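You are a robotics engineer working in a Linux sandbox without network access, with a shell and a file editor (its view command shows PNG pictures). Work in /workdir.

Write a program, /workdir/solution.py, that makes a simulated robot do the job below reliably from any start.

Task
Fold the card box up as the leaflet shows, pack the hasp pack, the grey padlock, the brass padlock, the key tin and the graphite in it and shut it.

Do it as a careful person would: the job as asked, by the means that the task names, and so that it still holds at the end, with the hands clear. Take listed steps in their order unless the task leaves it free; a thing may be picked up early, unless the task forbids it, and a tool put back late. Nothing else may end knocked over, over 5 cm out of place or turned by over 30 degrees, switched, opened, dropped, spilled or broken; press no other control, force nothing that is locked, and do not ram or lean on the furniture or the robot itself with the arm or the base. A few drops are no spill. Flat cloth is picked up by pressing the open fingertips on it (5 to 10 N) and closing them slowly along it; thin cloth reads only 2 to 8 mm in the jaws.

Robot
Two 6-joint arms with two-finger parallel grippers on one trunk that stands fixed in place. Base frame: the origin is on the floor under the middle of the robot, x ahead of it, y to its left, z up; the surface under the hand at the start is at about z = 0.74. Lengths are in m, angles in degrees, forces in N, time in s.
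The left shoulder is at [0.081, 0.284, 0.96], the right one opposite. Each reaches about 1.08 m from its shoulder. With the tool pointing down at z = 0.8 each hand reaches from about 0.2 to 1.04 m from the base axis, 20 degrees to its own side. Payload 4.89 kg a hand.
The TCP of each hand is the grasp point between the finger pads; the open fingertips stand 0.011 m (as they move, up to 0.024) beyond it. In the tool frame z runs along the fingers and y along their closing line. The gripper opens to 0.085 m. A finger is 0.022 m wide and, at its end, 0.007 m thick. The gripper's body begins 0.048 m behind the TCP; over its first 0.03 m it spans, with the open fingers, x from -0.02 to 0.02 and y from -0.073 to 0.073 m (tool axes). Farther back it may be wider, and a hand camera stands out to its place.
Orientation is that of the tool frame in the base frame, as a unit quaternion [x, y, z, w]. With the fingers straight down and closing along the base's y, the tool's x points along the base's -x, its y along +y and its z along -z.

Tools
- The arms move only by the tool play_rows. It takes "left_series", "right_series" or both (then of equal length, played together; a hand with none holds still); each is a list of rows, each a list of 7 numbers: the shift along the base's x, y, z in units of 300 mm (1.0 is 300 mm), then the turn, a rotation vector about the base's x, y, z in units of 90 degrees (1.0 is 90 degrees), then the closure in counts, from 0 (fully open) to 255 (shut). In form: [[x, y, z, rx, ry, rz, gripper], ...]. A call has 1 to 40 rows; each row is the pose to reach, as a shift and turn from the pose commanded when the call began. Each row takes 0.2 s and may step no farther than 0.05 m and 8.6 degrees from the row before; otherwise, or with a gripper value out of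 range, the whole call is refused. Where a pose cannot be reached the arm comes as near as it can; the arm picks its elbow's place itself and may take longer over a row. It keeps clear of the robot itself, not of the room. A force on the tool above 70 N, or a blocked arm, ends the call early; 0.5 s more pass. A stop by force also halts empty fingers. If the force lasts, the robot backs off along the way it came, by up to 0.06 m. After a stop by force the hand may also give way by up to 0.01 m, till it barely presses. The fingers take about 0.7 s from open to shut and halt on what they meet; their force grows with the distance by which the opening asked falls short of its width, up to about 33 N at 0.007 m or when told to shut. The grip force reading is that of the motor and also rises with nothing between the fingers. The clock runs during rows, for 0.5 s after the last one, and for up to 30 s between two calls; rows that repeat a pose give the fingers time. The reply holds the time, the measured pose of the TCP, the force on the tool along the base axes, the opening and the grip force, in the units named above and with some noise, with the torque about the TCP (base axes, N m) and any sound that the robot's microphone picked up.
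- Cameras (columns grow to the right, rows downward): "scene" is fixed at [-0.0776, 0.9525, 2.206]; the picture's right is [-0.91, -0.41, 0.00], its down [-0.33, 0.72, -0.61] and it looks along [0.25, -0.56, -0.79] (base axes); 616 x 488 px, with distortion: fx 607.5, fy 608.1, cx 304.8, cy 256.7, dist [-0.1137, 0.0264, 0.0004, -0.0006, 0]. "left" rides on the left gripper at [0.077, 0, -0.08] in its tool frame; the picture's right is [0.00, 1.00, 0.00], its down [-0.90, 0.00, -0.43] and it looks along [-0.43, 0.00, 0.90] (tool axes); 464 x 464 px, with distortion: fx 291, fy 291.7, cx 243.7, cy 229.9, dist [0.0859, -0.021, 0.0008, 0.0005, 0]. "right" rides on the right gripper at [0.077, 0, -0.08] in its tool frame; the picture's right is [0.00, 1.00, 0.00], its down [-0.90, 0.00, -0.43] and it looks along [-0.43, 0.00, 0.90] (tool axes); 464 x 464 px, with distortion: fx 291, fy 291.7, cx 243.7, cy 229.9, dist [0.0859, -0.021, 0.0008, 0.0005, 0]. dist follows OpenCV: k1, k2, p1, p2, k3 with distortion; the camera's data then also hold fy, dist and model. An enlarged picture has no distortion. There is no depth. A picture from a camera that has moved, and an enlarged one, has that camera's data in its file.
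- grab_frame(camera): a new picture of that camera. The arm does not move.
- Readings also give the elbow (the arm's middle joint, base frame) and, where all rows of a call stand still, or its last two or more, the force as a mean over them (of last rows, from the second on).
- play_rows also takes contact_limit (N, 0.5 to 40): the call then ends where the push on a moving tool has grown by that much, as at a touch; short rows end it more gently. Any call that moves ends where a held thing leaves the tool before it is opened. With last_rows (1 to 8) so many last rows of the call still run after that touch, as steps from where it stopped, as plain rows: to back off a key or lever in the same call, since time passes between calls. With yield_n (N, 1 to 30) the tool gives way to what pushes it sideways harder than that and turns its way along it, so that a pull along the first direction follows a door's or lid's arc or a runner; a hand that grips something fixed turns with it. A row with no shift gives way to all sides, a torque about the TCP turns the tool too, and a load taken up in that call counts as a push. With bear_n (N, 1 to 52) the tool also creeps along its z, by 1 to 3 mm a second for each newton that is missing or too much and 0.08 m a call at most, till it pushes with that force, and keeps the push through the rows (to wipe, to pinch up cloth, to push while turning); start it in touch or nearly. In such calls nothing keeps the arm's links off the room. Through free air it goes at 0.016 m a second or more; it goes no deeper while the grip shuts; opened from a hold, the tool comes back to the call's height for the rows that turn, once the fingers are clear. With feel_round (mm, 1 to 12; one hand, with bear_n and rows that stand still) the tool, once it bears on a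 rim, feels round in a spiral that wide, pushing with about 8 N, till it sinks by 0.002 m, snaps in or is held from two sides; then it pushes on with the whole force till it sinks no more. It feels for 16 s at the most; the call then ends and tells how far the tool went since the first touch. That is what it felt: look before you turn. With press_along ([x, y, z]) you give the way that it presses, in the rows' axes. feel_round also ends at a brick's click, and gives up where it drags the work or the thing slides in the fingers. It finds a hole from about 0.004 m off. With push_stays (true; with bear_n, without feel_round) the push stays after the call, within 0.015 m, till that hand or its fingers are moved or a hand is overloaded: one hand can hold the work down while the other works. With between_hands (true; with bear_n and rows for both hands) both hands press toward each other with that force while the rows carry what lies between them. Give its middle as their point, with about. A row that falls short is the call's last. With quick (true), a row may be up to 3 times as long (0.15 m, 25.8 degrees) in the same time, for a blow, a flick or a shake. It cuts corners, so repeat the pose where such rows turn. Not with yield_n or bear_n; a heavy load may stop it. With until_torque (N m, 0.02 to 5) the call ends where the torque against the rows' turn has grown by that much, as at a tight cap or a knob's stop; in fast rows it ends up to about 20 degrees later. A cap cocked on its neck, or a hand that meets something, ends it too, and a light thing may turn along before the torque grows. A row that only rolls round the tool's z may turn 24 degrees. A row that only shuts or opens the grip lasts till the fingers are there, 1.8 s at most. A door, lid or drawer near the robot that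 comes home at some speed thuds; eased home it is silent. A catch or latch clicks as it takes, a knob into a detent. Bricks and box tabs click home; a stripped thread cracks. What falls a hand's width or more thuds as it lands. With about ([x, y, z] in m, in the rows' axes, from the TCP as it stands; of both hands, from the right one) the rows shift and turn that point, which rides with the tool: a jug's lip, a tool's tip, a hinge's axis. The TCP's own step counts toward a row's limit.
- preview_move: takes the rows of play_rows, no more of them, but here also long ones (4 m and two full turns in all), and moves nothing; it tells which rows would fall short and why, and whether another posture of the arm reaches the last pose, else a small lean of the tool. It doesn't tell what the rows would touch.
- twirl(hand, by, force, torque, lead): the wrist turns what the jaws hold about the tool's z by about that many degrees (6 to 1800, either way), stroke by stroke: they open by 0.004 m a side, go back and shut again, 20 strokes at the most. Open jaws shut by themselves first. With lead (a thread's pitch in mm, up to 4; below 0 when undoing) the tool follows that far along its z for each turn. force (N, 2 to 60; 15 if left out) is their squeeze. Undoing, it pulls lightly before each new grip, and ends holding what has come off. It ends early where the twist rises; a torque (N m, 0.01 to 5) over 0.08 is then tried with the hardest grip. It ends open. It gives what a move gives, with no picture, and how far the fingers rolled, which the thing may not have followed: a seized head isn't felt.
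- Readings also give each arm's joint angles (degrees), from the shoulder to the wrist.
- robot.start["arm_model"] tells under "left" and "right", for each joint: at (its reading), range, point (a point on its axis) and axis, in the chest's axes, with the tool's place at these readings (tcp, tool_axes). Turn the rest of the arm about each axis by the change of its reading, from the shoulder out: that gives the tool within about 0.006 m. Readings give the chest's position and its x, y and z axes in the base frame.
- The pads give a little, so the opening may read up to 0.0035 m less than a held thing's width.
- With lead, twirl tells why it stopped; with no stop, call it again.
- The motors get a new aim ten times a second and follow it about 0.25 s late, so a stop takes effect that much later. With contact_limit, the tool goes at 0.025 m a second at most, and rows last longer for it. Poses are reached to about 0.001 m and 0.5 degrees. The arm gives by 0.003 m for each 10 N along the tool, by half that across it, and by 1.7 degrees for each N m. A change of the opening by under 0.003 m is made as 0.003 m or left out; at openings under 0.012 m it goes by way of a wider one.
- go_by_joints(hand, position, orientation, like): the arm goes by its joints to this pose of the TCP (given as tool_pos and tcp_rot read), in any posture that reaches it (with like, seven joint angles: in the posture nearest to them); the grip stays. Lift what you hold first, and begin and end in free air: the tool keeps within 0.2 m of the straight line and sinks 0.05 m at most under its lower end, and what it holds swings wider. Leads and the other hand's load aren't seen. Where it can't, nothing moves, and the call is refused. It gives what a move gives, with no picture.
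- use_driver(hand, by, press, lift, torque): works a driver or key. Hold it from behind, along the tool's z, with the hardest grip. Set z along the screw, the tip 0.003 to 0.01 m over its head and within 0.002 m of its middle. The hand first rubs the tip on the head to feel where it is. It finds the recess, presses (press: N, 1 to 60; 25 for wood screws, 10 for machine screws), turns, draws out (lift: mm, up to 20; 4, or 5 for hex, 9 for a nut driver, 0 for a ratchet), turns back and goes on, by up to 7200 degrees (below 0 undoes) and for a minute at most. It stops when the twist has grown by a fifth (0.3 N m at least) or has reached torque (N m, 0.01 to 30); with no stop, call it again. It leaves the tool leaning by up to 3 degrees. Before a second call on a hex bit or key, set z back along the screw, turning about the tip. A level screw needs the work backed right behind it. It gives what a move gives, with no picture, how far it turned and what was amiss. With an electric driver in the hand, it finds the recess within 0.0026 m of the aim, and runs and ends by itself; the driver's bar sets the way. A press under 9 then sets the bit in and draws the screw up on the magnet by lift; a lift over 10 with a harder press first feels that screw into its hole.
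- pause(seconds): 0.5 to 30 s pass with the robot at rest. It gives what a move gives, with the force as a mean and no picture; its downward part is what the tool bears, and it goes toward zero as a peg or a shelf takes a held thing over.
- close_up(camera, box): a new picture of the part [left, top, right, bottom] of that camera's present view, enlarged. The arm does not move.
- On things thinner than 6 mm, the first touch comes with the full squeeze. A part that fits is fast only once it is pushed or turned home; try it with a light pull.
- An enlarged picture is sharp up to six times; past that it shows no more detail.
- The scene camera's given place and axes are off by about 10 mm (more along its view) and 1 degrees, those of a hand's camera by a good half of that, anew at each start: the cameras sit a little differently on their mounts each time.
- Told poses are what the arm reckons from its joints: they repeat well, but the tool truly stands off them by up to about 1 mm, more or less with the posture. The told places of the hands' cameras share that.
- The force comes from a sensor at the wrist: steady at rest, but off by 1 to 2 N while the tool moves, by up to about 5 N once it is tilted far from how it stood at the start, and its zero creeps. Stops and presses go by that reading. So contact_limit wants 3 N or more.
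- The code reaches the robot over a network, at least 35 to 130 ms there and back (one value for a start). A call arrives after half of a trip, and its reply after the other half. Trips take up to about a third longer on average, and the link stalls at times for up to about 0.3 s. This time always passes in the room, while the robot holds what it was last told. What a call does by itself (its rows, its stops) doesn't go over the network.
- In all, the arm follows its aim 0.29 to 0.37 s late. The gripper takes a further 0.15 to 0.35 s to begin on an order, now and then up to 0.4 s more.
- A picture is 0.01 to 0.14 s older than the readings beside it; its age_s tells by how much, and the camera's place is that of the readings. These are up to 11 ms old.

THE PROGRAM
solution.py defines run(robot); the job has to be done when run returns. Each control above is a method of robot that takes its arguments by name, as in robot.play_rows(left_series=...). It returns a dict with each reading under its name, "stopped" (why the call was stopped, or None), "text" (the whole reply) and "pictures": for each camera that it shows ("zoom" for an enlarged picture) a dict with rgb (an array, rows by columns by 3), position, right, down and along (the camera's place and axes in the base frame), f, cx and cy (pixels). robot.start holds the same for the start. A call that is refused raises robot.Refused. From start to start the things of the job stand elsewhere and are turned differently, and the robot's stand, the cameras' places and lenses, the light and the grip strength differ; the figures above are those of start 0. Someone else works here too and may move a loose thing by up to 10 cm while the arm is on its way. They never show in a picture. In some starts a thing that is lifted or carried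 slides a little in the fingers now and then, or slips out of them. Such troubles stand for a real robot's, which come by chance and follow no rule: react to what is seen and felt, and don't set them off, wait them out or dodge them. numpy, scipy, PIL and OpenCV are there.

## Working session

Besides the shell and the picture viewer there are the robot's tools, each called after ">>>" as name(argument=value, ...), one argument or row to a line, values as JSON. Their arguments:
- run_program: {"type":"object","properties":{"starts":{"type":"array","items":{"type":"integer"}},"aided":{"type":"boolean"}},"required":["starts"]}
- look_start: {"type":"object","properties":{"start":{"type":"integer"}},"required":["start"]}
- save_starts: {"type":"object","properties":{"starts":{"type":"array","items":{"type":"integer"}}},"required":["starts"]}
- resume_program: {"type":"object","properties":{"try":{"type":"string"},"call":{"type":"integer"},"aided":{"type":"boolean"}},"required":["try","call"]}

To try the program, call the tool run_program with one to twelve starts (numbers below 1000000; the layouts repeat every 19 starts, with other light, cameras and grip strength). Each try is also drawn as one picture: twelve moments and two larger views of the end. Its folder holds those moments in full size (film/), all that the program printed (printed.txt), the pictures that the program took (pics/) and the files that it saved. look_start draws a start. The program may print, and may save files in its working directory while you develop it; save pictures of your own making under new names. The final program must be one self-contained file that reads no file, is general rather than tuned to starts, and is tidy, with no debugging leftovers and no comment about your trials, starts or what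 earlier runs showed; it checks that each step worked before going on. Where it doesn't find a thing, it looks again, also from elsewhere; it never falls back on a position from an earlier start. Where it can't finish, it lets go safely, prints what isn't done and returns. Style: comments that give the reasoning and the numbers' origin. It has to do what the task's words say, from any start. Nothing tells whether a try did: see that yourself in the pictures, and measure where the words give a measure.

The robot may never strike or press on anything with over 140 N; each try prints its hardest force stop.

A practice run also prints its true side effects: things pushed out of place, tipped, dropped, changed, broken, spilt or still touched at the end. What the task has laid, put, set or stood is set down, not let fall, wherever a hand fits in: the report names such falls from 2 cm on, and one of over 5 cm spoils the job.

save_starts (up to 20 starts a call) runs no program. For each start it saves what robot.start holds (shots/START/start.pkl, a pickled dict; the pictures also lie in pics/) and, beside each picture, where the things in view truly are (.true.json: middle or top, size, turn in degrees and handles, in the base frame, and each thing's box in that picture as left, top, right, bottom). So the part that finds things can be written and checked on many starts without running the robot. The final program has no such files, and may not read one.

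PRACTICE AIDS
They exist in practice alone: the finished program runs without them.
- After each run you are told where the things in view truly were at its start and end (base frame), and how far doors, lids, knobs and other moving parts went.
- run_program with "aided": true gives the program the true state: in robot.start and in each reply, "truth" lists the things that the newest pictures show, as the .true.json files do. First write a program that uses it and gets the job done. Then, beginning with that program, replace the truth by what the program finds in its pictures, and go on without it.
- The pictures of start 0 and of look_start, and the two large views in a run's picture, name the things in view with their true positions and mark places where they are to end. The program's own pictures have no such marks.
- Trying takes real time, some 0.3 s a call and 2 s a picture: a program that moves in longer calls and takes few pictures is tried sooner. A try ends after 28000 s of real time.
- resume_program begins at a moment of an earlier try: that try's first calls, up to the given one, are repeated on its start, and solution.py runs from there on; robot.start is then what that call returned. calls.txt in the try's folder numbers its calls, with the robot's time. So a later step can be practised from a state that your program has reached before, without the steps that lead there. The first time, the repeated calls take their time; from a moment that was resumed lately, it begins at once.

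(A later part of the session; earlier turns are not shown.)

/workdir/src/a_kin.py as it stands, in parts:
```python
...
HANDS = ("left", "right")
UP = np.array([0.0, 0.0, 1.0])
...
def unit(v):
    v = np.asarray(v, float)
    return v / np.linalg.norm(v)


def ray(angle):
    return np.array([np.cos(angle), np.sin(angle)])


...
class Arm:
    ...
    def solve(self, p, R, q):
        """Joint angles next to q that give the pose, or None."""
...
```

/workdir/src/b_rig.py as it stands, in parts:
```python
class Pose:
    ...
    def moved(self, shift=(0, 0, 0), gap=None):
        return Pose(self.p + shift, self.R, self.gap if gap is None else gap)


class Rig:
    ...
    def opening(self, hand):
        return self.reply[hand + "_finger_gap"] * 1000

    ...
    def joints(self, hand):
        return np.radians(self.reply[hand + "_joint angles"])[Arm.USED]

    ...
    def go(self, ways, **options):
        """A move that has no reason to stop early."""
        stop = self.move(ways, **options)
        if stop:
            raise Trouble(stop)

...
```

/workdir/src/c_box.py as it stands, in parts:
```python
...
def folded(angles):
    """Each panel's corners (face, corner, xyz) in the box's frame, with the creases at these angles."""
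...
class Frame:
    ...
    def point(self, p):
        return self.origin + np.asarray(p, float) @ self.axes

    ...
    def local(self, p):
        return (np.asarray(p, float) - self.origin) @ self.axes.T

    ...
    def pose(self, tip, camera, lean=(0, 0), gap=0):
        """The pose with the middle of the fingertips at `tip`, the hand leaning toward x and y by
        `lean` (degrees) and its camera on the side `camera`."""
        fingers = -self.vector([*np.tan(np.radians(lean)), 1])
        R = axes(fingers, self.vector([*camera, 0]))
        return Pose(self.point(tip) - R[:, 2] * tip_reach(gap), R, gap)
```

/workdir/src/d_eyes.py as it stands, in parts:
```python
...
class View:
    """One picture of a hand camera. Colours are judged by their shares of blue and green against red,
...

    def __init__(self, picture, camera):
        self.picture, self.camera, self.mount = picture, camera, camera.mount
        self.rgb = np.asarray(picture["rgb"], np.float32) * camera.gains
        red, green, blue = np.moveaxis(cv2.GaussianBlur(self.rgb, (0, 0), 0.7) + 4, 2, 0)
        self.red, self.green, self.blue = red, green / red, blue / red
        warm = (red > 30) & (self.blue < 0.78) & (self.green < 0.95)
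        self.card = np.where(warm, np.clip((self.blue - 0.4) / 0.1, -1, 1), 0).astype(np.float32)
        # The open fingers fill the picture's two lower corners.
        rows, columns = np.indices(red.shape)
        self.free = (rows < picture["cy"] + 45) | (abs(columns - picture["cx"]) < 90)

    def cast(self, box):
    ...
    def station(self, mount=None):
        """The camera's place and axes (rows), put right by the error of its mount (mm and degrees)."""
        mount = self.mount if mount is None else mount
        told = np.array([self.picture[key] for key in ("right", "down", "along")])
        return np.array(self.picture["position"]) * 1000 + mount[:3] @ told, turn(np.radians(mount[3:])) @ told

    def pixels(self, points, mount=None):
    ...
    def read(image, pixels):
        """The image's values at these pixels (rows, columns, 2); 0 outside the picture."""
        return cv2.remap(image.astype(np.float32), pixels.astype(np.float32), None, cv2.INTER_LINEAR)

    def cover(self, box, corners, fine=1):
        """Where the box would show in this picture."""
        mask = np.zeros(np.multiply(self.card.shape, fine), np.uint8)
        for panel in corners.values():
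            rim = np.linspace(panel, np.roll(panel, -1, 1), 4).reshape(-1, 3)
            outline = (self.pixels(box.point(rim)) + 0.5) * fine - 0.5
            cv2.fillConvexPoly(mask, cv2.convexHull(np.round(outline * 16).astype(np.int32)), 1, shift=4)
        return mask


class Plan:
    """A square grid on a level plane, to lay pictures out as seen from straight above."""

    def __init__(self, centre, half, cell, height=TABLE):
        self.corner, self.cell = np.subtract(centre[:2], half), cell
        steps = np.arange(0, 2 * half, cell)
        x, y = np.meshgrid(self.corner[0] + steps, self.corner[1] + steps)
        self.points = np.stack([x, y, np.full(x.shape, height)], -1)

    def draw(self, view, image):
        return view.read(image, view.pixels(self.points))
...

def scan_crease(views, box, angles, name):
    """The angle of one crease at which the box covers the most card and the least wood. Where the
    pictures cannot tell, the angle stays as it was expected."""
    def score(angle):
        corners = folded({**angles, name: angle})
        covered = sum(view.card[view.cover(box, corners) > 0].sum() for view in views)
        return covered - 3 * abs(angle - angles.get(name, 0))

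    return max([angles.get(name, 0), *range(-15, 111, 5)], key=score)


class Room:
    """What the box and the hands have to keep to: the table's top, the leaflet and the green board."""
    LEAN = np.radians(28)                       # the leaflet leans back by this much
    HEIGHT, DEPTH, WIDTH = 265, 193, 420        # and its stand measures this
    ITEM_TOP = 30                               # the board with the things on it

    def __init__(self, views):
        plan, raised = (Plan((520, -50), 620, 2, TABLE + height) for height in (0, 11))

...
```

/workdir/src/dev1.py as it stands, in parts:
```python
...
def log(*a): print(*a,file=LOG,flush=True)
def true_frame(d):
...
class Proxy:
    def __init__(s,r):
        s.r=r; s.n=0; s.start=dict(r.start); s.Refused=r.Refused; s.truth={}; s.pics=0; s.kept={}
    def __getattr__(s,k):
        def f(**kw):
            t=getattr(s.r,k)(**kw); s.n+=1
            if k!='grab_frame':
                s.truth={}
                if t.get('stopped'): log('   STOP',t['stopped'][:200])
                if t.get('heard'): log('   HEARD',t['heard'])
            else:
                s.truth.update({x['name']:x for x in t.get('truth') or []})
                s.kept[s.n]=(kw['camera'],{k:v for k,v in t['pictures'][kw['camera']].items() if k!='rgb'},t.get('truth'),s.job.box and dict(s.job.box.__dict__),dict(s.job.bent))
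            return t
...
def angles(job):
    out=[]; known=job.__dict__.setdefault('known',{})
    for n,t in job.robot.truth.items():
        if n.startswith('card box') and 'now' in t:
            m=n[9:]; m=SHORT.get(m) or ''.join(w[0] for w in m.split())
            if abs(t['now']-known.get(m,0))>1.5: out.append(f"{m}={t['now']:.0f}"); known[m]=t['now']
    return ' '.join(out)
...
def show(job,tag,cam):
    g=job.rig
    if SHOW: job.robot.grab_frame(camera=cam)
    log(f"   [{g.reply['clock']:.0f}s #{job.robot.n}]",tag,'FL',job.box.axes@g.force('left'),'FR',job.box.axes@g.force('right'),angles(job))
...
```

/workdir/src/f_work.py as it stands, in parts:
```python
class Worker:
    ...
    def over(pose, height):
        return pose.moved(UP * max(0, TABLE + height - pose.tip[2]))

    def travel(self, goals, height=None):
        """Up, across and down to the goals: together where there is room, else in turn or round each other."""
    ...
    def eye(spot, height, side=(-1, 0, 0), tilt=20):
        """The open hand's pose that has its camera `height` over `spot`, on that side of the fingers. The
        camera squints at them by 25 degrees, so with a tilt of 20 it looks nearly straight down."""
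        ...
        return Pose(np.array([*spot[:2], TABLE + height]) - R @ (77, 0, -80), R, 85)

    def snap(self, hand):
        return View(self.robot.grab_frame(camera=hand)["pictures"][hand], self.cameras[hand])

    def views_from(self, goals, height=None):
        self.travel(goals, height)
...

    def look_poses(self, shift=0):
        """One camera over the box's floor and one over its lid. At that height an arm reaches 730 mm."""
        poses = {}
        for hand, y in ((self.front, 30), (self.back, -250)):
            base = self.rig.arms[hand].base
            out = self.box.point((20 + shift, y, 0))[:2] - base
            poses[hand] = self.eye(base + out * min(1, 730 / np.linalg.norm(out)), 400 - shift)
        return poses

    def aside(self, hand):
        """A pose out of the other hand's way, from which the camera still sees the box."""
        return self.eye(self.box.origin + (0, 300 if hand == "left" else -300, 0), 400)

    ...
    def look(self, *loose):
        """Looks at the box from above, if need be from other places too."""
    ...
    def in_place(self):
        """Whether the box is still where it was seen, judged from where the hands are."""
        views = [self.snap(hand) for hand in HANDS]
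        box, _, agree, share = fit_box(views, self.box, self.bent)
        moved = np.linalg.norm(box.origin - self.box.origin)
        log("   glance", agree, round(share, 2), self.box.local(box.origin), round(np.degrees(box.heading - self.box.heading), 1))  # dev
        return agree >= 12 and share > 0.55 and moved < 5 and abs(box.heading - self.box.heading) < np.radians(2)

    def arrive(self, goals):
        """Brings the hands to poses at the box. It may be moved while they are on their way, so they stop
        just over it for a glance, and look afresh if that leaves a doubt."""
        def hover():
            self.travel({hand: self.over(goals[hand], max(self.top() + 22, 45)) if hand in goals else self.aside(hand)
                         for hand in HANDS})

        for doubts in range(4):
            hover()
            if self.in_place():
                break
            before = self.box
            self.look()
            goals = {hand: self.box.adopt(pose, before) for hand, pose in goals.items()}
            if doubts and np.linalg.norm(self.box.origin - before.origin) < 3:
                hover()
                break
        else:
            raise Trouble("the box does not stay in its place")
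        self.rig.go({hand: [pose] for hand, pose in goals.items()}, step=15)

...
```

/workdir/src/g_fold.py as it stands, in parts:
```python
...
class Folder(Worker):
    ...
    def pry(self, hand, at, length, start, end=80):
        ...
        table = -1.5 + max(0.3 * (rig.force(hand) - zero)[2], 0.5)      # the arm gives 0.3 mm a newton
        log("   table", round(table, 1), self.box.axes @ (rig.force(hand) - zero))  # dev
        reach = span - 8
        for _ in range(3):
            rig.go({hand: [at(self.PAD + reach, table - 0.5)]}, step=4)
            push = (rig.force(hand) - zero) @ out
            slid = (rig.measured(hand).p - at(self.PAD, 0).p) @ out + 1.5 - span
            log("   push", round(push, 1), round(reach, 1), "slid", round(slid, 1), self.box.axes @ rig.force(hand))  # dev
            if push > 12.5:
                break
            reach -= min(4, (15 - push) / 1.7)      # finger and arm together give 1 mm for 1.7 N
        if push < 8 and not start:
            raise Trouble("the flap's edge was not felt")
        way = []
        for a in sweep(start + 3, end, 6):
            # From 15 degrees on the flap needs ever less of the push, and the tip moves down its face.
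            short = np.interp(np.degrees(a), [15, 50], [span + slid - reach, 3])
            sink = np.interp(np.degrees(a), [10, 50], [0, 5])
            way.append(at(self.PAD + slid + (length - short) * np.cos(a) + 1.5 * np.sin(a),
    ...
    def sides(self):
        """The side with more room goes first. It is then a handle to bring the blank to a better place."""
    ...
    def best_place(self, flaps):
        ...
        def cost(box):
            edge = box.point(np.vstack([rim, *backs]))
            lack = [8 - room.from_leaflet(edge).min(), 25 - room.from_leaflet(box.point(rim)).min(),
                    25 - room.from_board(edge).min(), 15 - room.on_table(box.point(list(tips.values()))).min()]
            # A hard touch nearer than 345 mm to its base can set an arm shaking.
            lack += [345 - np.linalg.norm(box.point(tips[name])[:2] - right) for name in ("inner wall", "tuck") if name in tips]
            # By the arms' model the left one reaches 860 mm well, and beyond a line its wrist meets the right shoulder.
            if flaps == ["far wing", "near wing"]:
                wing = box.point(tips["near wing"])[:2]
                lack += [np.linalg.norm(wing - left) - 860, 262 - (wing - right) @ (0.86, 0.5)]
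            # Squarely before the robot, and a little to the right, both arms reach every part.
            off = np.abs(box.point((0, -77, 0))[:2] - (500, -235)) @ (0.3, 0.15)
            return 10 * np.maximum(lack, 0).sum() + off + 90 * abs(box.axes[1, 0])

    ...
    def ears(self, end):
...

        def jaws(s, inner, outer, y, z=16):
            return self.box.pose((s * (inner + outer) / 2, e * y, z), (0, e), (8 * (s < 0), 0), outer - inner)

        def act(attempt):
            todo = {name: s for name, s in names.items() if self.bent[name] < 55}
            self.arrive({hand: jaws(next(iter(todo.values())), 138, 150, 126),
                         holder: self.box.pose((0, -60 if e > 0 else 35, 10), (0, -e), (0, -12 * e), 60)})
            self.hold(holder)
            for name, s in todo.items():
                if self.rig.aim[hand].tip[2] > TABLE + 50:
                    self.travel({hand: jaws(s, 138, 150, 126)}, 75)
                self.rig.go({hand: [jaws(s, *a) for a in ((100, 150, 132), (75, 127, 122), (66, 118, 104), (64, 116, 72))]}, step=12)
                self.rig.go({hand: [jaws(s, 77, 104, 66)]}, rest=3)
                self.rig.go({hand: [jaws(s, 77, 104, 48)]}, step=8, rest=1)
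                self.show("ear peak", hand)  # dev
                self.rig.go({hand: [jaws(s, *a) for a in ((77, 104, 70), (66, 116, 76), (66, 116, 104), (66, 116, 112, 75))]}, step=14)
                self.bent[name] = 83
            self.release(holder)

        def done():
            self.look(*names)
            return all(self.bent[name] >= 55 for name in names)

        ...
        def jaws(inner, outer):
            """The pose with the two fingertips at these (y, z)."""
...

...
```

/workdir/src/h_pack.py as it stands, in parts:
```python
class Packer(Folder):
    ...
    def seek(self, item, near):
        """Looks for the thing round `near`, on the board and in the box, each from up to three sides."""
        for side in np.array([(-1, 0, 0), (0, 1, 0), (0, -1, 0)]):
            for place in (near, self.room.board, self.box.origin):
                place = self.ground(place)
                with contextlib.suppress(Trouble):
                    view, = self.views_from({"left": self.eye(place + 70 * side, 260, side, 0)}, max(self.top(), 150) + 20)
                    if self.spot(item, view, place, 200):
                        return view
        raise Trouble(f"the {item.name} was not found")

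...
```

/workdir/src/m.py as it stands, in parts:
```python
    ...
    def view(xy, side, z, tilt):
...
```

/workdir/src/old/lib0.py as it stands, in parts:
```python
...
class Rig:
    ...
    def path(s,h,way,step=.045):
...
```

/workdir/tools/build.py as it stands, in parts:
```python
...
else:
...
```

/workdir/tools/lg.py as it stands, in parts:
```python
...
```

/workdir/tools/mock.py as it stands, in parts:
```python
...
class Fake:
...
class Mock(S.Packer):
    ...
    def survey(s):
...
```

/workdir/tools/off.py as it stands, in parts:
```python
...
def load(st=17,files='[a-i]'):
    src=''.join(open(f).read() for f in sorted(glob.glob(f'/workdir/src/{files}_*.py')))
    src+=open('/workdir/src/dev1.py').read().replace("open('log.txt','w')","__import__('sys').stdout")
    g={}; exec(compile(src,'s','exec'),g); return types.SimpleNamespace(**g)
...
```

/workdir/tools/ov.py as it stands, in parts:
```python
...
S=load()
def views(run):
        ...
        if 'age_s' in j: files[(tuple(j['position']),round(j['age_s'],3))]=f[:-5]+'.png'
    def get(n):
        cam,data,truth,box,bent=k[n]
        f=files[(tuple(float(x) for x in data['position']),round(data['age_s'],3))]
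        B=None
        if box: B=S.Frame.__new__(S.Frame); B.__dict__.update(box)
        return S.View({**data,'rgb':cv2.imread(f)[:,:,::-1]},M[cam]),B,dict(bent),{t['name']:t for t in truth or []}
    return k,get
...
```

View /workdir/v/o.png

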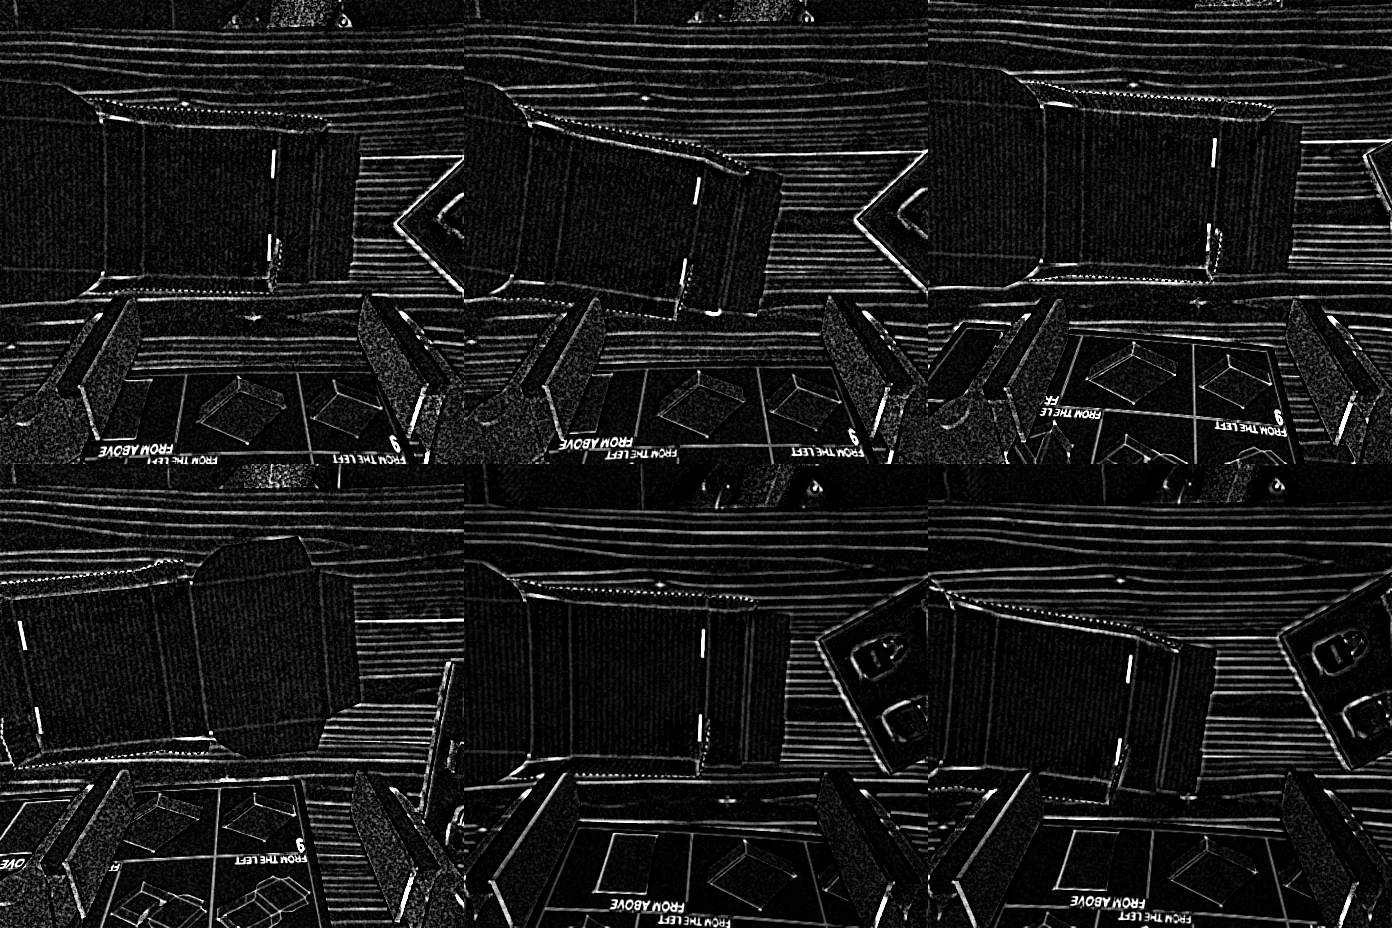

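```bash
cd /workdir && cat > /tmp/t2.py <<'E'
import sys; sys.path.insert(0,'/workdir/tools')
from ov import *
def ripple(v,B,bent,name):
    p=S.folded(bent)[name].mean(0)
    line=np.linspace(p[1],p[2],40)[4:]
    n=np.cross(S.unit(p[2]-p[1]),S.UP)
    pts=line+np.arange(-3,3.1,.5)[:,None,None]*n
    px=v.pixels(B.point(pts))
    g=np.log(v.read(v.rgb[...,1],px)+8)
    ok=v.read(v.free,px).min(1)>.99
    d=np.abs(g[:,3:-3]-(g[:,:-6]+g[:,6:])/2)
    return (np.median(d,1)*ok).max()
for run in ('043_start17','043_start0','043_start14','043_start6'):
    k,get=views(run); ns=list(k); c=0
    for i,n in enumerate(ns[:-3]):
        if k[n][1]['position'][2]<1.1 or 'far front ear' not in k[n][4] or 'near side' not in k[n][4] or 'front wall' in k[n][4]: continue
        v,B,bent,T=get(n)
        if B.local(v.station()[0])[1]<-100: continue
        c+=1
        if c%2: continue
        B=S.true_frame(T)
        if B is None: continue
        if B.mirrored: nm={'far':'right','near':'left'}
        else: nm={'far':'left','near':'right'}
        out=[]
        for side in S.SIDES:
            name=side+' front ear'; A=np.arange(-25,126,3)
            sc=np.array([ripple(v,B,{**bent,name:a},name) for a in A]); b=A[sc.argmax()]
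            t=T.get(f'card box {nm[side]} front ear',{}).get('now')
            out.append(f"{side} {b} ({t and round(t)}) {sc.max():.3f} other {sc[abs(A-b)>20].max():.3f}")
        print(run,n,*out,sep=' | ')
E
python3 /tmp/t2.py
```

```text
043_start17 | 90 | far -10 (-12) 0.214 other 0.063 | near -10 (None) 0.259 other 0.070
043_start17 | 117 | far 83 (83) 0.182 other 0.088 | near 2 (None) 0.223 other 0.090
043_start17 | 129 | far 83 (83) 0.185 other 0.079 | near 2 (None) 0.264 other 0.058
043_start17 | 150 | far 80 (82) 0.192 other 0.070 | near 5 (4) 0.202 other 0.077
043_start17 | 171 | far 83 (82) 0.186 other 0.069 | near 14 (14) 0.254 other 0.069
043_start17 | 183 | far 80 (82) 0.176 other 0.066 | near 14 (14) 0.223 other 0.076
043_start0 | 86 | far -13 (-13) 0.438 other 0.065 | near -13 (None) 0.385 other 0.059
043_start0 | 113 | far 83 (83) 0.303 other 0.109 | near 2 (None) 0.355 other 0.068
043_start0 | 134 | far 83 (83) 0.364 other 0.077 | near 2 (None) 0.366 other 0.079
043_start0 | 146 | far 83 (83) 0.300 other 0.087 | near 2 (None) 0.356 other 0.096
043_start14 | 80 | far -13 (-13) 0.129 other 0.050 | near -13 (None) 0.139 other 0.070
043_start14 | 108 | far 83 (82) 0.170 other 0.034 | near 11 (12) 0.151 other 0.026
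043_start6 | 80 | far -13 (-13) 0.193 other 0.048 | near 125 (None) 0.020 other 0.019
043_start6 | 107 | far -13 (-13) 0.173 other 0.063 | near -13 (-10) 0.246 other 0.040
043_start6 | 134 | far 80 (82) 0.187 other 0.049 | near -1 (2) 0.235 other 0.040
043_start6 | 157 | far 80 (82) 0.170 other 0.060 | near 2 (2) 0.254 other 0.038
043_start6 | 178 | far 80 (82) 0.139 other 0.049 | near 14 (14) 0.209 other 0.064
043_start6 | 190 | far 80 (82) 0.133 other 0.043 | near 14 (14) 0.235 other 0.067
```

```bash
cd /workdir && python3 - <<'E'
import re
def sub(f,a,b,n=1):
    s=open(f).read(); assert s.count(a)>=1,(f,a); open(f,'w').write(s.replace(a,b) if n==0 else s.replace(a,b,n))
f='src/d_eyes.py'
sub(f,"def __init__(self, picture, camera):\n        self.picture,","def __init__(self, picture, camera, gap=85):\n        self.picture,")
sub(f,'''        warm = (red > 30) & (self.blue < 0.78) & (self.green < 0.95)
        self.card = np.where(warm, np.clip((self.blue - 0.4) / 0.1, -1, 1), 0).astype(np.float32)
        # The open fingers fill the picture's two lower corners.
        rows, columns = np.indices(red.shape)
        self.free = (rows < picture["cy"] + 45) | (abs(columns - picture["cx"]) < 90)
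''','''        # The fingers fill the lower part of the picture, but for the gap between them.
        rows, columns = np.indices(red.shape)
        self.free = (rows < picture["cy"] + 24 + gap / 4) | (abs(columns - picture["cx"]) < 1.05 * gap)
        warm = (red > 30) & (self.blue < 0.78) & (self.green < 0.95) & self.free
        self.card = np.where(warm, np.clip((self.blue - 0.4) / 0.1, -1, 1), 0).astype(np.float32)
''')
sub(f,'''    def cover(self, box, corners, fine=1):
        """Where the box would show in this picture."""
        mask = np.zeros(np.multiply(self.card.shape, fine), np.uint8)
''','''    def cover(self, box, corners):
        """Where the box would show in this picture."""
        mask = np.zeros(self.card.shape, np.uint8)
''')
sub(f,"            outline = (self.pixels(box.point(rim)) + 0.5) * fine - 0.5\n","            outline = self.pixels(box.point(rim))\n")
sub(f,'''        return mask


class Plan''','''        return mask

    def ripple(self, box, a, b):
        """How strongly the flutes of a cut edge show along the line from a to b (box frame), or up to
        3 mm beside it. They repeat about every 6 mm; slots, creases and wood grain are plain along their length."""
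        line = np.linspace(a, b, int(np.linalg.norm(b - a)))
        pixels = self.pixels(box.point(line + np.arange(-3, 3.1, 0.5)[:, None, None] * np.cross(unit(b - a), UP)))
        shade = np.log(self.read(self.rgb[..., 1], pixels) + 8)
        swing = np.abs(shade[:, 3:-3] - (shade[:, :-6] + shade[:, 6:]) / 2)
        return np.median(swing * self.read(self.free, pixels[:, 3:-3]), 1).max()


class Plan''')
sub(f,'''def scan_crease(views, box, angles, name):
    """The angle of one crease at which the box covers the most card and the least wood. Where the
    pictures cannot tell, the angle stays as it was expected."""
    def score(angle):
        corners = folded({**angles, name: angle})
        covered = sum(view.card[view.cover(box, corners) > 0].sum() for view in views)
        return covered - 3 * abs(angle - angles.get(name, 0))

    return max([angles.get(name, 0), *range(-15, 111, 5)], key=score)
''','''def overlap(views, box, angles):
    """The pixels of card less those of wood where the box would show."""
    corners = folded(angles)
    return sum(view.card[view.cover(box, corners) > 0].sum() for view in views)


def scan_crease(views, box, angles, name):
    """The angle of one crease at which the box covers the most card and the least wood. Where the
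    pictures cannot tell, the angle stays as it was expected. Ears stand before card, so they are
    found by their fluted upper edge instead."""
    def score(angle):
        return overlap(views, box, {**angles, name: angle}) - 3 * abs(angle - angles.get(name, 0))

    def flutes(angle):
        edge = folded({**angles, name: angle})[name].mean(0)[1:3]
        return max(view.ripple(box, *edge) for view in views)

    if name.endswith("ear"):
        return max(range(-25, 135, 3), key=flutes)
    return max([angles.get(name, 0), *range(-15, 111, 5)], key=score)


def unmoved(views, box, angles):
    """Whether the box is within about 4 mm of this place: then a shift of 8 mm fits the pictures worse,
    or along an edge just as well, but never clearly better."""
    here = overlap(views, box, angles)
    gains = [overlap(views, box.moved(*8 * ray(a), 0), angles) - here for a in np.arange(8) * np.pi / 4]
    log("   glance", np.round(gains).astype(int))  # dev
    return max(gains) < -0.1 * min(gains) and min(gains) < -500
''')
f='src/f_work.py'
sub(f,'["pictures"][hand], self.cameras[hand])\n\n    def views_from','["pictures"][hand], self.cameras[hand], self.rig.opening(hand))\n\n    def views_from')
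s=open(f).read()
a=s.index("        views = [self.snap(hand) for hand in HANDS]\n        box, _, agree"); b=s.index("    def arrive")
s=s[:a]+"        return unmoved([self.snap(hand) for hand in HANDS], self.box, self.bent)\n\n"+s[b:]
open(f,'w').write(s)
sub('src/dev1.py',"dict(s.job.bent))","dict(s.job.bent),s.job.rig.opening(kw['camera']))")
sub('tools/ov.py',"cam,data,truth,box,bent=k[n]","cam,data,truth,box,bent,gap=(*k[n],gap)[:6]")
sub('tools/ov.py',"def get(n):","def get(n,gap=85):")
sub('tools/ov.py',"M[cam]),B","M[cam],gap),B")
E
cat > /tmp/t3.py <<'E'
import sys; sys.path.insert(0,'/workdir/tools')
from ov import *
G=S.unmoved.__globals__; L=[]; G['log']=lambda *a: L.append(a[1])
rng=np.random.default_rng(0)
for run in ('043_start17','043_start0','043_start14','043_start6'):
    k,get=views(run); ns=list(k)
    for n in ns:
        if n+1 not in k or k[n][0]!='left' or min(k[n][1]['position'][2],k[n+1][1]['position'][2])>1.0 or n>215: continue
        V=[]
        for m in (n,n+1):
            v,B,bent,T=get(m,0); 
            # the gap was not kept: judge it by the dark fingers
            row=v.rgb[330,:,0]<70; c=int(v.picture['cx']); w=np.argmax(row[c:]); gap=0 if w<25 else min(85,w/1.3)
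            V.append(get(m,gap)[0])
        ok=S.unmoved(V,B,bent); g=L[-1]
        miss=[]
        for r in (7,15,30,60,100):
            miss.append(sum(S.unmoved(V,B.moved(*r*S.ray(a),0),bent) for a in np.arange(12)*np.pi/6))
        print(run,n,ok,g.min(),g.max(),'missed of 12',miss)
E
OMP_NUM_THREADS=1 python3 /tmp/t3.py; python3 tools/lg.py 043_start6 1 1 40 q
```

```text
043_start17 15 True -5369 232 missed of 12 [np.int64(2), np.int64(0), np.int64(0), np.int64(0), np.int64(0)]
043_start17 21 True -5465 58 missed of 12 [np.int64(2), np.int64(0), np.int64(0), np.int64(0), np.int64(0)]
043_start17 46 True -9061 -226 missed of 12 [np.int64(2), np.int64(0), np.int64(0), np.int64(0), np.int64(0)]
043_start17 56 True -7888 -1301 missed of 12 [np.int64(0), np.int64(0), np.int64(0), np.int64(1), np.int64(0)]
043_start17 62 True -7470 -1606 missed of 12 [np.int64(0), np.int64(0), np.int64(0), np.int64(1), np.int64(0)]
043_start17 87 True -3724 -2050 missed of 12 [np.int64(0), np.int64(0), np.int64(0), np.int64(0), np.int64(0)]
043_start17 93 True -3713 -1999 missed of 12 [np.int64(0), np.int64(0), np.int64(0), np.int64(0), np.int64(0)]
043_start17 120 True -3254 -1651 missed of 12 [np.int64(0), np.int64(0), np.int64(0), np.int64(0), np.int64(0)]
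043_start17 126 True -3489 -1611 missed of 12 [np.int64(0), np.int64(0), np.int64(0), np.int64(0), np.int64(0)]
043_start17 147 True -3308 -1391 missed of 12 [np.int64(0), np.int64(0), np.int64(0), np.int64(0), np.int64(0)]
043_start17 153 True -3345 -1640 missed of 12 [np.int64(0), np.int64(0), np.int64(0), np.int64(0), np.int64(0)]
043_start17 174 True -5729 -2902 missed of 12 [np.int64(0), np.int64(0), np.int64(0), np.int64(0), np.int64(0)]
043_start17 180 True -5868 -2583 missed of 12 [np.int64(0), np.int64(0), np.int64(0), np.int64(0), np.int64(0)]
043_start17 206 True -6081 -1715 missed of 12 [np.int64(0), np.int64(0), np.int64(0), np.int64(0), np.int64(0)]
043_start17 212 True -6166 -1262 missed of 12 [np.int64(1), np.int64(0), np.int64(0), np.int64(0), np.int64(0)]
043_start0 15 True -6314 -2791 missed of 12 [np.int64(1), np.int64(0), np.int64(0), np.int64(0), np.int64(0)]
043_start0 36 True -7473 -1945 missed of 12 [np.int64(1), np.int64(0), np.int64(0), np.int64(0), np.int64(0)]
043_start0 46 True -9424 -2426 missed of 12 [np.int64(0), np.int64(0), np.int64(0), np.int64(1), np.int64(1)]
043_start0 52 True -9376 -2301 missed of 12 [np.int64(0), np.int64(0), np.int64(0), np.int64(1), np.int64(1)]
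043_start0 77 True -6552 -2513 missed of 12 [np.int64(0), np.int64(0), np.int64(0), np.int64(0), np.int64(0)]
043_start0 83 True -6722 -2644 missed of 12 [np.int64(0), np.int64(0), np.int64(0), np.int64(0), np.int64(0)]
043_start0 110 True -5401 -2250 missed of 12 [np.int64(0), np.int64(0), np.int64(0), np.int64(0), np.int64(0)]
043_start0 116 True -5365 -2200 missed of 12 [np.int64(0), np.int64(0), np.int64(0), np.int64(0), np.int64(0)]
043_start0 137 True -5203 -2213 missed of 12 [np.int64(0), np.int64(0), np.int64(0), np.int64(0), np.int64(0)]
043_start0 143 True -5471 -2476 missed of 12 [np.int64(0), np.int64(0), np.int64(0), np.int64(0), np.int64(0)]
043_start0 164 True -8436 -4012 missed of 12 [np.int64(0), np.int64(0), np.int64(0), np.int64(0), np.int64(0)]
043_start0 189 True -6273 -4611 missed of 12 [np.int64(0), np.int64(0), np.int64(0), np.int64(0), np.int64(0)]
043_start0 198 True -6205 -4238 missed of 12 [np.int64(0), np.int64(0), np.int64(0), np.int64(0), np.int64(0)]
043_start14 15 True -5280 -1649 missed of 12 [np.int64(1), np.int64(0), np.int64(0), np.int64(0), np.int64(0)]
043_start14 21 True -5286 -1754 missed of 12 [np.int64(0), np.int64(0), np.int64(0), np.int64(0), np.int64(0)]
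043_start14 46 True -8323 -1639 missed of 12 [np.int64(0), np.int64(0), np.int64(0), np.int64(0), np.int64(0)]
043_start14 56 True -9809 -2473 missed of 12 [np.int64(0), np.int64(0), np.int64(0), np.int64(1), np.int64(1)]
043_start14 77 True -4048 -2184 missed of 12 [np.int64(0), np.int64(0), np.int64(0), np.int64(0), np.int64(0)]
043_start14 83 True -4066 -1974 missed of 12 [np.int64(0), np.int64(0), np.int64(0), np.int64(0), np.int64(0)]
043_start14 111 True -5009 -2333 missed of 12 [np.int64(0), np.int64(0), np.int64(0), np.int64(0), np.int64(0)]
043_start14 142 False -4648 665 missed of 12 [np.int64(3), np.int64(0), np.int64(0), np.int64(0), np.int64(0)]
043_start14 157 False -4736 1064 missed of 12 [np.int64(3), np.int64(0), np.int64(0), np.int64(0), np.int64(0)]
043_start14 211 True -4865 -2165 missed of 12 [np.int64(0), np.int64(0), np.int64(0), np.int64(0), np.int64(0)]
043_start6 15 True -5138 -867 missed of 12 [np.int64(2), np.int64(0), np.int64(0), np.int64(0), np.int64(0)]
043_start6 21 True -5236 -789 missed of 12 [np.int64(2), np.int64(1), np.int64(0), np.int64(0), np.int64(0)]
043_start6 46 True -8674 274 missed of 12 [np.int64(0), np.int64(1), np.int64(0), np.int64(0), np.int64(0)]
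043_start6 56 True -10545 -123 missed of 12 [np.int64(2), np.int64(0), np.int64(0), np.int64(1), np.int64(0)]
043_start6 77 True -10475 -255 missed of 12 [np.int64(2), np.int64(0), np.int64(0), np.int64(1), np.int64(0)]
043_start6 83 True -10633 -400 missed of 12 [np.int64(2), np.int64(0), np.int64(0), np.int64(1), np.int64(0)]
043_start6 104 True -4354 -2482 missed of 12 [np.int64(0), np.int64(0), np.int64(0), np.int64(0), np.int64(0)]
043_start6 110 True -4199 -2577 missed of 12 [np.int64(0), np.int64(0), np.int64(0), np.int64(0), np.int64(0)]
043_start6 137 True -4681 -1731 missed of 12 [np.int64(1), np.int64(0), np.int64(0), np.int64(0), np.int64(0)]
043_start6 154 True -4762 -2072 missed of 12 [np.int64(1), np.int64(0), np.int64(0), np.int64(0), np.int64(0)]
043_start6 160 True -4874 -2021 missed of 12 [np.int64(0), np.int64(0), np.int64(0), np.int64(0), np.int64(0)]
043_start6 181 True -7699 -2274 missed of 12 [np.int64(0), np.int64(0), np.int64(0), np.int64(0), np.int64(0)]
043_start6 187 True -7566 -2827 missed of 12 [np.int64(0), np.int64(0), np.int64(0), np.int64(0), np.int64(0)]
043_start6 214 True -5397 -3143 missed of 12 [np.int64(0), np.int64(0), np.int64(0), np.int64(0), np.int64(0)]
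== 1 fold the sides up #13 18s real 18
   [28s #19] true at [-0.1 -0. ] -0.1
   [38s #25] true at [-0.2  0. ] -0.1
   push 16.6 41.5 slid -0.9 [16.  -1.7  0.3]
   [74s #38] peak FL [-8.  -1.  45.6] FR [11.2  0.1  5. ] ls=146 lbe=-27 lfe=-27
   [84s #44] true at [ 0.4 -0.4] 0.1 lbe=-13 lfe=-13 ls=87
   [100s #54] true at [ 0.  -0.3] -0.1
   push 13.9 41.5 slid -0.2 [-14.5   0.7   4.2]
   [135s #69] peak FL [-0.6  0.  -0. ] FR [ 1.2  1.2 43.3] rs=7
   [146s #75] true at [ 0.1 -0. ] -0.3
   [154s #81] true at [ 0. -0.] -0.3
   push 16.1 41.0 slid -0.1 [-16.4   0.9   5.3]
   [189s #96] peak FL [-11.9   0.7   5.8] FR [ 3.   0.5 42.4] rs=144 rfe=-23 rbe=-23
   [198s #102] true at [-0.1  0.2] -0.2 rfe=-10
```

```bash
cd /workdir && cat > tools/ed.py <<'E'
def sub(f,a,b):
    f='/workdir/src/'+f; s=open(f).read(); assert s.count(a)==1,(f,s.count(a),a); open(f,'w').write(s.replace(a,b))
def between(f,a,b,new):
    f='/workdir/src/'+f; s=open(f).read(); assert s.count(a)==1,(f,s.count(a),a); i=s.index(a); j=s.index(b,i) if b else len(s); open(f,'w').write(s[:i]+new+s[j:])
E
python3 - <<'E'
import sys; sys.path.insert(0,'/workdir/tools')
from ed import *
between('d_eyes.py','def unmoved','class Room','''def unmoved(views, box, angles):
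    """Whether the box is within about 4 mm of this place: then a shift of 8 mm or more fits the pictures
    worse, or along an edge just as well, but never clearly better."""
    here = overlap(views, box, angles)
    gains = np.array([[overlap(views, box.moved(*far * ray(a), 0), angles) - here for a in np.arange(8) * np.pi / 4]
                      for far in (8, 35, 80)])
    log("   glance", gains[0].min().round(), gains.max(1).round())  # dev
    return gains.max() < -0.1 * gains[0].min() and gains[0].min() < -500


''')
sub('g_fold.py','''            if push > 12.5:
                break
            reach -= min(4, (15 - push) / 1.7)''','''            if push > 14:
                break
            reach -= min(4, (16 - push) / 1.7)''')
sub('g_fold.py','''        def jaws(s, inner, outer, y, z=16):
            return self.box.pose((s * (inner + outer) / 2, e * y, z), (0, e), (8 * (s < 0), 0), outer - inner)
''','''        def jaws(s, inner, outer, y, z=16, lean=0):
            return self.box.pose((s * (inner + outer) / 2, e * y, z), (0, e), (s * lean, 0), outer - inner)
''')
sub('g_fold.py','''                self.rig.go({hand: [jaws(s, *a) for a in ((100, 150, 132), (75, 127, 122), (66, 118, 104), (64, 116, 72))]}, step=12)
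''','''                # Leaning outward, the finger meets the ear low down. A push high up would tip the side
                # in instead, and the ear would jam on the card under it.
                self.rig.go({hand: [jaws(s, *a) for a in ((100, 150, 132, 10, 6), (75, 127, 122, 10, 6))]}, step=12)  # dev
                self.show("ear mid", hand)  # dev
                self.rig.go({hand: [jaws(s, *a) for a in ((66, 118, 104, 13, 3), (64, 116, 72))]}, step=12)
''')
sub('g_fold.py','''                    self.travel({hand: jaws(s, 138, 150, 126)}, 75)
''','''                    self.travel({hand: jaws(s, 138, 150, 126)}, 75)
''')
sub('g_fold.py','''            self.look(*names)
            return all(self.bent[name] >= 55 for name in names)''','''            self.look(*names)
            return all(self.bent[name] >= 65 for name in names)''')
sub('g_fold.py','''if self.bent[name] < 55}''','''if self.bent[name] < 65}''')
sub('h_pack.py','''view, = self.views_from''','''view, = self.views_from''')
E
sed -i 's/c%2: continue/c%2: continue/' /tmp/t2.py; OMP_NUM_THREADS=1 python3 /tmp/t3.py | sed 's/np.int64//g' | awk '{print}' | grep -v "\[(0), (0), (0), (0), (0)\]" | cut -c1-110 | head -40
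```

```text
043_start17 15 True -5369.0 -5369.0 missed of 12 [(2), (0), (0), (0), (0)]
043_start17 21 True -5465.0 -5465.0 missed of 12 [(2), (0), (0), (0), (0)]
043_start17 46 True -9061.0 -9061.0 missed of 12 [(2), (0), (0), (0), (0)]
043_start17 212 True -6166.0 -6166.0 missed of 12 [(1), (0), (0), (0), (0)]
043_start0 15 True -6314.0 -6314.0 missed of 12 [(1), (0), (0), (0), (0)]
043_start0 36 True -7473.0 -7473.0 missed of 12 [(1), (0), (0), (0), (0)]
043_start14 15 True -5280.0 -5280.0 missed of 12 [(1), (0), (0), (0), (0)]
043_start14 142 False -4648.0 -4648.0 missed of 12 [(3), (0), (0), (0), (0)]
043_start14 157 False -4736.0 -4736.0 missed of 12 [(3), (0), (0), (0), (0)]
043_start6 15 True -5138.0 -5138.0 missed of 12 [(2), (0), (0), (0), (0)]
043_start6 21 True -5236.0 -5236.0 missed of 12 [(2), (1), (0), (0), (0)]
043_start6 46 True -8674.0 -8674.0 missed of 12 [(0), (1), (0), (0), (0)]
043_start6 56 True -10545.0 -10545.0 missed of 12 [(2), (0), (0), (0), (0)]
043_start6 77 True -10475.0 -10475.0 missed of 12 [(2), (0), (0), (0), (0)]
043_start6 83 True -10633.0 -10633.0 missed of 12 [(2), (0), (0), (0), (0)]
043_start6 137 True -4681.0 -4681.0 missed of 12 [(1), (0), (0), (0), (0)]
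043_start6 154 True -4762.0 -4762.0 missed of 12 [(1), (0), (0), (0), (0)]
```

```bash
cd /workdir && python3 - <<'E'
import sys; sys.path.insert(0,'/workdir/tools')
from ed import *
sub('g_fold.py','''(75, 127, 122, 10, 6))]}, step=12)  # dev''','''(75, 127, 122, 10, 6))]}, step=12)''')
between('f_work.py','    def look_poses','    def aside','''    def look_poses(self, shift=0):
        """One camera over the box's floor and one over its lid. At that height an arm reaches 730 mm;
        a camera that stays short looks ahead instead, so that the fingers do not hide the far side."""
        poses = {}
        for hand, y in ((self.front, 30), (self.back, -250)):
            spot = self.box.point((20 + shift, y, 0))[:2]
            out = spot - self.rig.arms[hand].base
            short = out * max(0, 1 - 730 / np.linalg.norm(out))
            poses[hand] = self.eye(spot - short, 400 - shift, tilt=17 - np.degrees((short[0] - shift) / 400))
        return poses

''')
E
export OMP_NUM_THREADS=1; time python3 tools/mock.py 2>&1 | cut -c1-200
```

```text
0 clock 214 calls 90 pics 30 cpu 3 minR {'left': 511, 'right': 410} 
  fold the sides up: room 4 
  fold the back ears in: FAIL  
  fold the back ears in: PRINT no free way was found for the arms @act>travel
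1 clock 598 calls 250 pics 83 cpu 6 minR {'left': 582, 'right': 324} 
  fold the wings in: room 5
2 clock 594 calls 243 pics 79 cpu 5 minR {'left': 570, 'right': 340}
3 clock 589 calls 241 pics 79 cpu 5 minR {'left': 554, 'right': 347}
4 clock 605 calls 251 pics 83 cpu 6 minR {'left': 582, 'right': 324}
5 clock 604 calls 250 pics 83 cpu 7 minR {'left': 622, 'right': 392}
6 clock 596 calls 248 pics 83 cpu 6 minR {'left': 638, 'right': 322}
7 clock 592 calls 244 pics 79 cpu 5 minR {'left': 554, 'right': 347}
8 clock 594 calls 248 pics 83 cpu 6 minR {'left': 615, 'right': 348}
10 clock 213 calls 90 pics 30 cpu 2 minR {'left': 575, 'right': 413} 
  fold the back ears in: FAIL  
  fold the back ears in: PRINT no free way was found for the arms @act>travel
9 clock 608 calls 251 pics 83 cpu 6 minR {'left': 571, 'right': 324}
11 clock 609 calls 250 pics 83 cpu 6 minR {'left': 554, 'right': 311}
12 clock 603 calls 250 pics 83 cpu 6 minR {'left': 587, 'right': 334} 
  fold the back ears in: room 3
14 clock 129 calls 49 pics 22 cpu 2 minR {'left': 661, 'right': 418} 
  fold the front ears in: FAIL  
  fold the front ears in: PRINT no free way was found for the arms @act>travel
13 clock 590 calls 243 pics 79 cpu 5 minR {'left': 570, 'right': 339}
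16 clock 218 calls 92 pics 30 cpu 2 minR {'left': 561, 'right': 420} 
  fold the back ears in: FAIL  
  fold the back ears in: PRINT the right arm cannot reach [ 323. -332.  771.] @act>go>move>clearance>plan>line
15 clock 602 calls 250 pics 83 cpu 6 minR {'left': 598, 'right': 353}
17 clock 602 calls 250 pics 83 cpu 6 minR {'left': 587, 'right': 333}
18 clock 593 calls 247 pics 83 cpu 5 minR {'left': 631, 'right': 345}
real	0m48.936s
user	1m36.141s
sys	0m0.144s
```

```bash
cd /workdir && cat > /tmp/t4.py <<'E'
import sys; sys.path.insert(0,'/workdir/tools')
from mock import *
for st in range(19):
    j=Mock(Fake(st)); j.st=st; j.d=survey(st)[1]
    j.survey(); j.sides(); B=j.box; e=1 if B.mirrored else -1
    arm=j.rig.arms['right']; q=j.rig.joints('right'); out=[]
    for (i,o,y,z,lean,ly) in ((138,150,126,16,0,0),(132,132,126,10,0,0),(132,132,126,10,0,12),(100,150,132,10,6,0),(100,125,132,10,6,0),(100,125,132,10,6,12),(75,127,122,10,6,0),(75,127,122,10,6,12)):
        p=B.pose((-(i+o)/2,e*y,z),(0,e),(-lean,-e*ly),o-i)
        try: Q=j.rig.line('right',j.rig.aim['right'],j.over(p,150),q,45)[1][-1]
        except S.Trouble: Q=q
        Q=arm.solve(p.p,p.R,Q); out.append(None if Q is None else round(np.degrees(Q[2])))
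    print(st,B.origin[:2].round(),round(np.degrees(B.heading)),'R',round(np.linalg.norm(B.point((-144,e*126,0))[:2]-arm.base)),out,np.degrees(arm.range[2]))
E
OMP_NUM_THREADS=1 python3 /tmp/t4.py
```

```text
0 [ 420. -160.] 90 R 254 [162, 161, 156, 165, 163, 158, 161, 156] [  2. 164.]
1 [ 490. -200.] 90 R 301 [155, 153, 150, 157, 155, 152, 153, 150] [  2. 164.]
2 [ 500. -180.] 90 R 317 [152, 151, 147, 155, 153, 149, 151, 147] [  2. 164.]
3 [ 500. -160.] 90 R 325 [151, 150, 146, 153, 152, 148, 149, 145] [  2. 164.]
4 [ 490. -200.] 90 R 301 [155, 153, 150, 157, 155, 152, 153, 150] [  2. 164.]
5 [ 560. -200.] 90 R 368 [145, 143, 140, 147, 145, 142, 143, 140] [  2. 164.]
6 [ 500. -260.] 90 R 298 [155, 154, 152, 158, 156, 154, 154, 152] [  2. 164.]
7 [ 500. -160.] 90 R 325 [151, 150, 146, 154, 152, 148, 149, 145] [  2. 164.]
8 [ 520. -220.] 90 R 325 [151, 150, 147, 153, 152, 149, 149, 147] [  2. 164.]
9 [ 490. -200.] 90 R 301 [155, 153, 150, 157, 155, 152, 153, 150] [  2. 164.]
10 [ 450. -220.] 90 R 257 [162, 160, 157, 164, 162, 159, 160, 157] [  2. 164.]
11 [ 470. -180.] 90 R 289 [157, 155, 151, 159, 157, 153, 155, 151] [  2. 164.]
12 [ 500. -200.] 90 R 311 [153, 152, 149, 156, 154, 151, 152, 149] [  2. 164.]
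13 [ 500. -180.] 90 R 317 [152, 151, 147, 155, 153, 149, 151, 147] [  2. 164.]
14 [ 440. -320.] -90 R 237 [165, 163, 164, 167, 165, 166, 163, 164] [  2. 164.]
15 [ 520. -200.] 90 R 330 [150, 149, 146, 153, 151, 148, 149, 146] [  2. 164.]
16 [ 450. -200.] 90 R 263 [161, 159, 156, 163, 161, 158, 159, 156] [  2. 164.]
17 [ 500. -200.] 90 R 310 [153, 152, 149, 156, 154, 151, 152, 149] [  2. 164.]
18 [ 520. -240.] 90 R 321 [152, 150, 148, 154, 152, 150, 150, 148] [  2. 164.]
```

```bash
cd /workdir && python3 - <<'E'
import sys; sys.path.insert(0,'/workdir/tools')
from ed import *
sub('g_fold.py','''jaws(next(iter(todo.values())), 138, 150, 126)''','''jaws(next(iter(todo.values())), 128, 140, 126)''')
sub('g_fold.py','''jaws(s, 138, 150, 126)}, 75)''','''jaws(s, 128, 140, 126)}, 75)''')
sub('g_fold.py','''((100, 150, 132, 10, 6), (75, 127, 122, 10, 6))]}, step=12)''','''((100, 118, 132, 10, 6), (75, 118, 122, 10, 6))]}, step=12, rest=2)''')
sub('g_fold.py','''            # By the arms' model''','''            # With its elbow fully bent the right arm just reaches the near ear at its end of the box.
            if "tuck" in flaps:
                lack.append(275 - np.linalg.norm(box.point((-134, 126 if box.mirrored else -126, 0))[:2] - right))
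            # By the arms' model''')
E
OMP_NUM_THREADS=1 python3 tools/mock.py v 0 10 14 16 11 12 | cut -c1-200
```

```text
10 clock 602 calls 249 pics 83 cpu 7 minR {'left': 582, 'right': 304} 
   goal [ 460. -220.  740.] 90 move [ 28.4 -18.4   5.8] cost 469 34 
   goal [ 460. -220.  740.] 90 move [0. 0. 0.] cost 34 34 
   goal [ 500. -160.  740.] 78 move [ 40.  60. -12.] cost 731 24
0 clock 606 calls 248 pics 83 cpu 7 minR {'left': 475, 'right': 300} 
   goal [ 410. -120.  740.] 90 move [-28.4  74.9  11. ] cost 620 37 
   goal [ 410. -120.  740.] 90 move [0. 0. 0.] cost 37 37 
   goal [ 470. -100.  740.] 78 move [ 60.  20. -12.] cost 442 41 
   goal [ 470. -100.  740.] 78 move [0. 0. 0.] cost 41 41
14 clock 599 calls 243 pics 79 cpu 6 minR {'left': 523, 'right': 326} 
   goal [ 470. -320.  740.] -82 move [  45.5 -109.1   15.4] cost 733 26 
   goal [ 470. -320.  740.] -82 move [0. 0. 0.] cost 26 26 
  fold the front ears in: room 2 
  fold the back ears in: room 5 
   [289s #120] raised 88 FL [0. 0. 0.] FR [ 0.  0. 45.]  
  fold the wings in: room 5 
   goal [ 470. -320.  740.] -82 move [0. 0. 0.] cost 26 26 
   [403s #162] raised 88 FL [0. 0. 0.] FR [ 0.  0. 45.] 
16 clock 598 calls 249 pics 83 cpu 6 minR {'left': 582, 'right': 304} 
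   goal [ 460. -220.  740.] 90 move [71.4 11.7  4.9] cost 1178 21 
   goal [ 510. -160.  740.] 78 move [ 50.  60. -12.] cost 717 21
11 clock 611 calls 250 pics 83 cpu 6 minR {'left': 560, 'right': 325} 
   goal [ 470. -180.  740.] 90 move [30.1 50.9 29.7] cost 1433 12 
   goal [ 500. -160.  740.] 90 move [30. 20.  0.] cost 203 0
12 clock 604 calls 250 pics 83 cpu 6 minR {'left': 596, 'right': 348} 
   goal [ 500. -200.  740.] 90 move [91.8 10.2 21.5] cost 1632 6 
   goal [ 490. -160.  740.] 90 move [-10.  40.   0.] cost 190 3
```

```bash
cd /workdir
python3 tools/build.py show
```

```text
1595 lines
```

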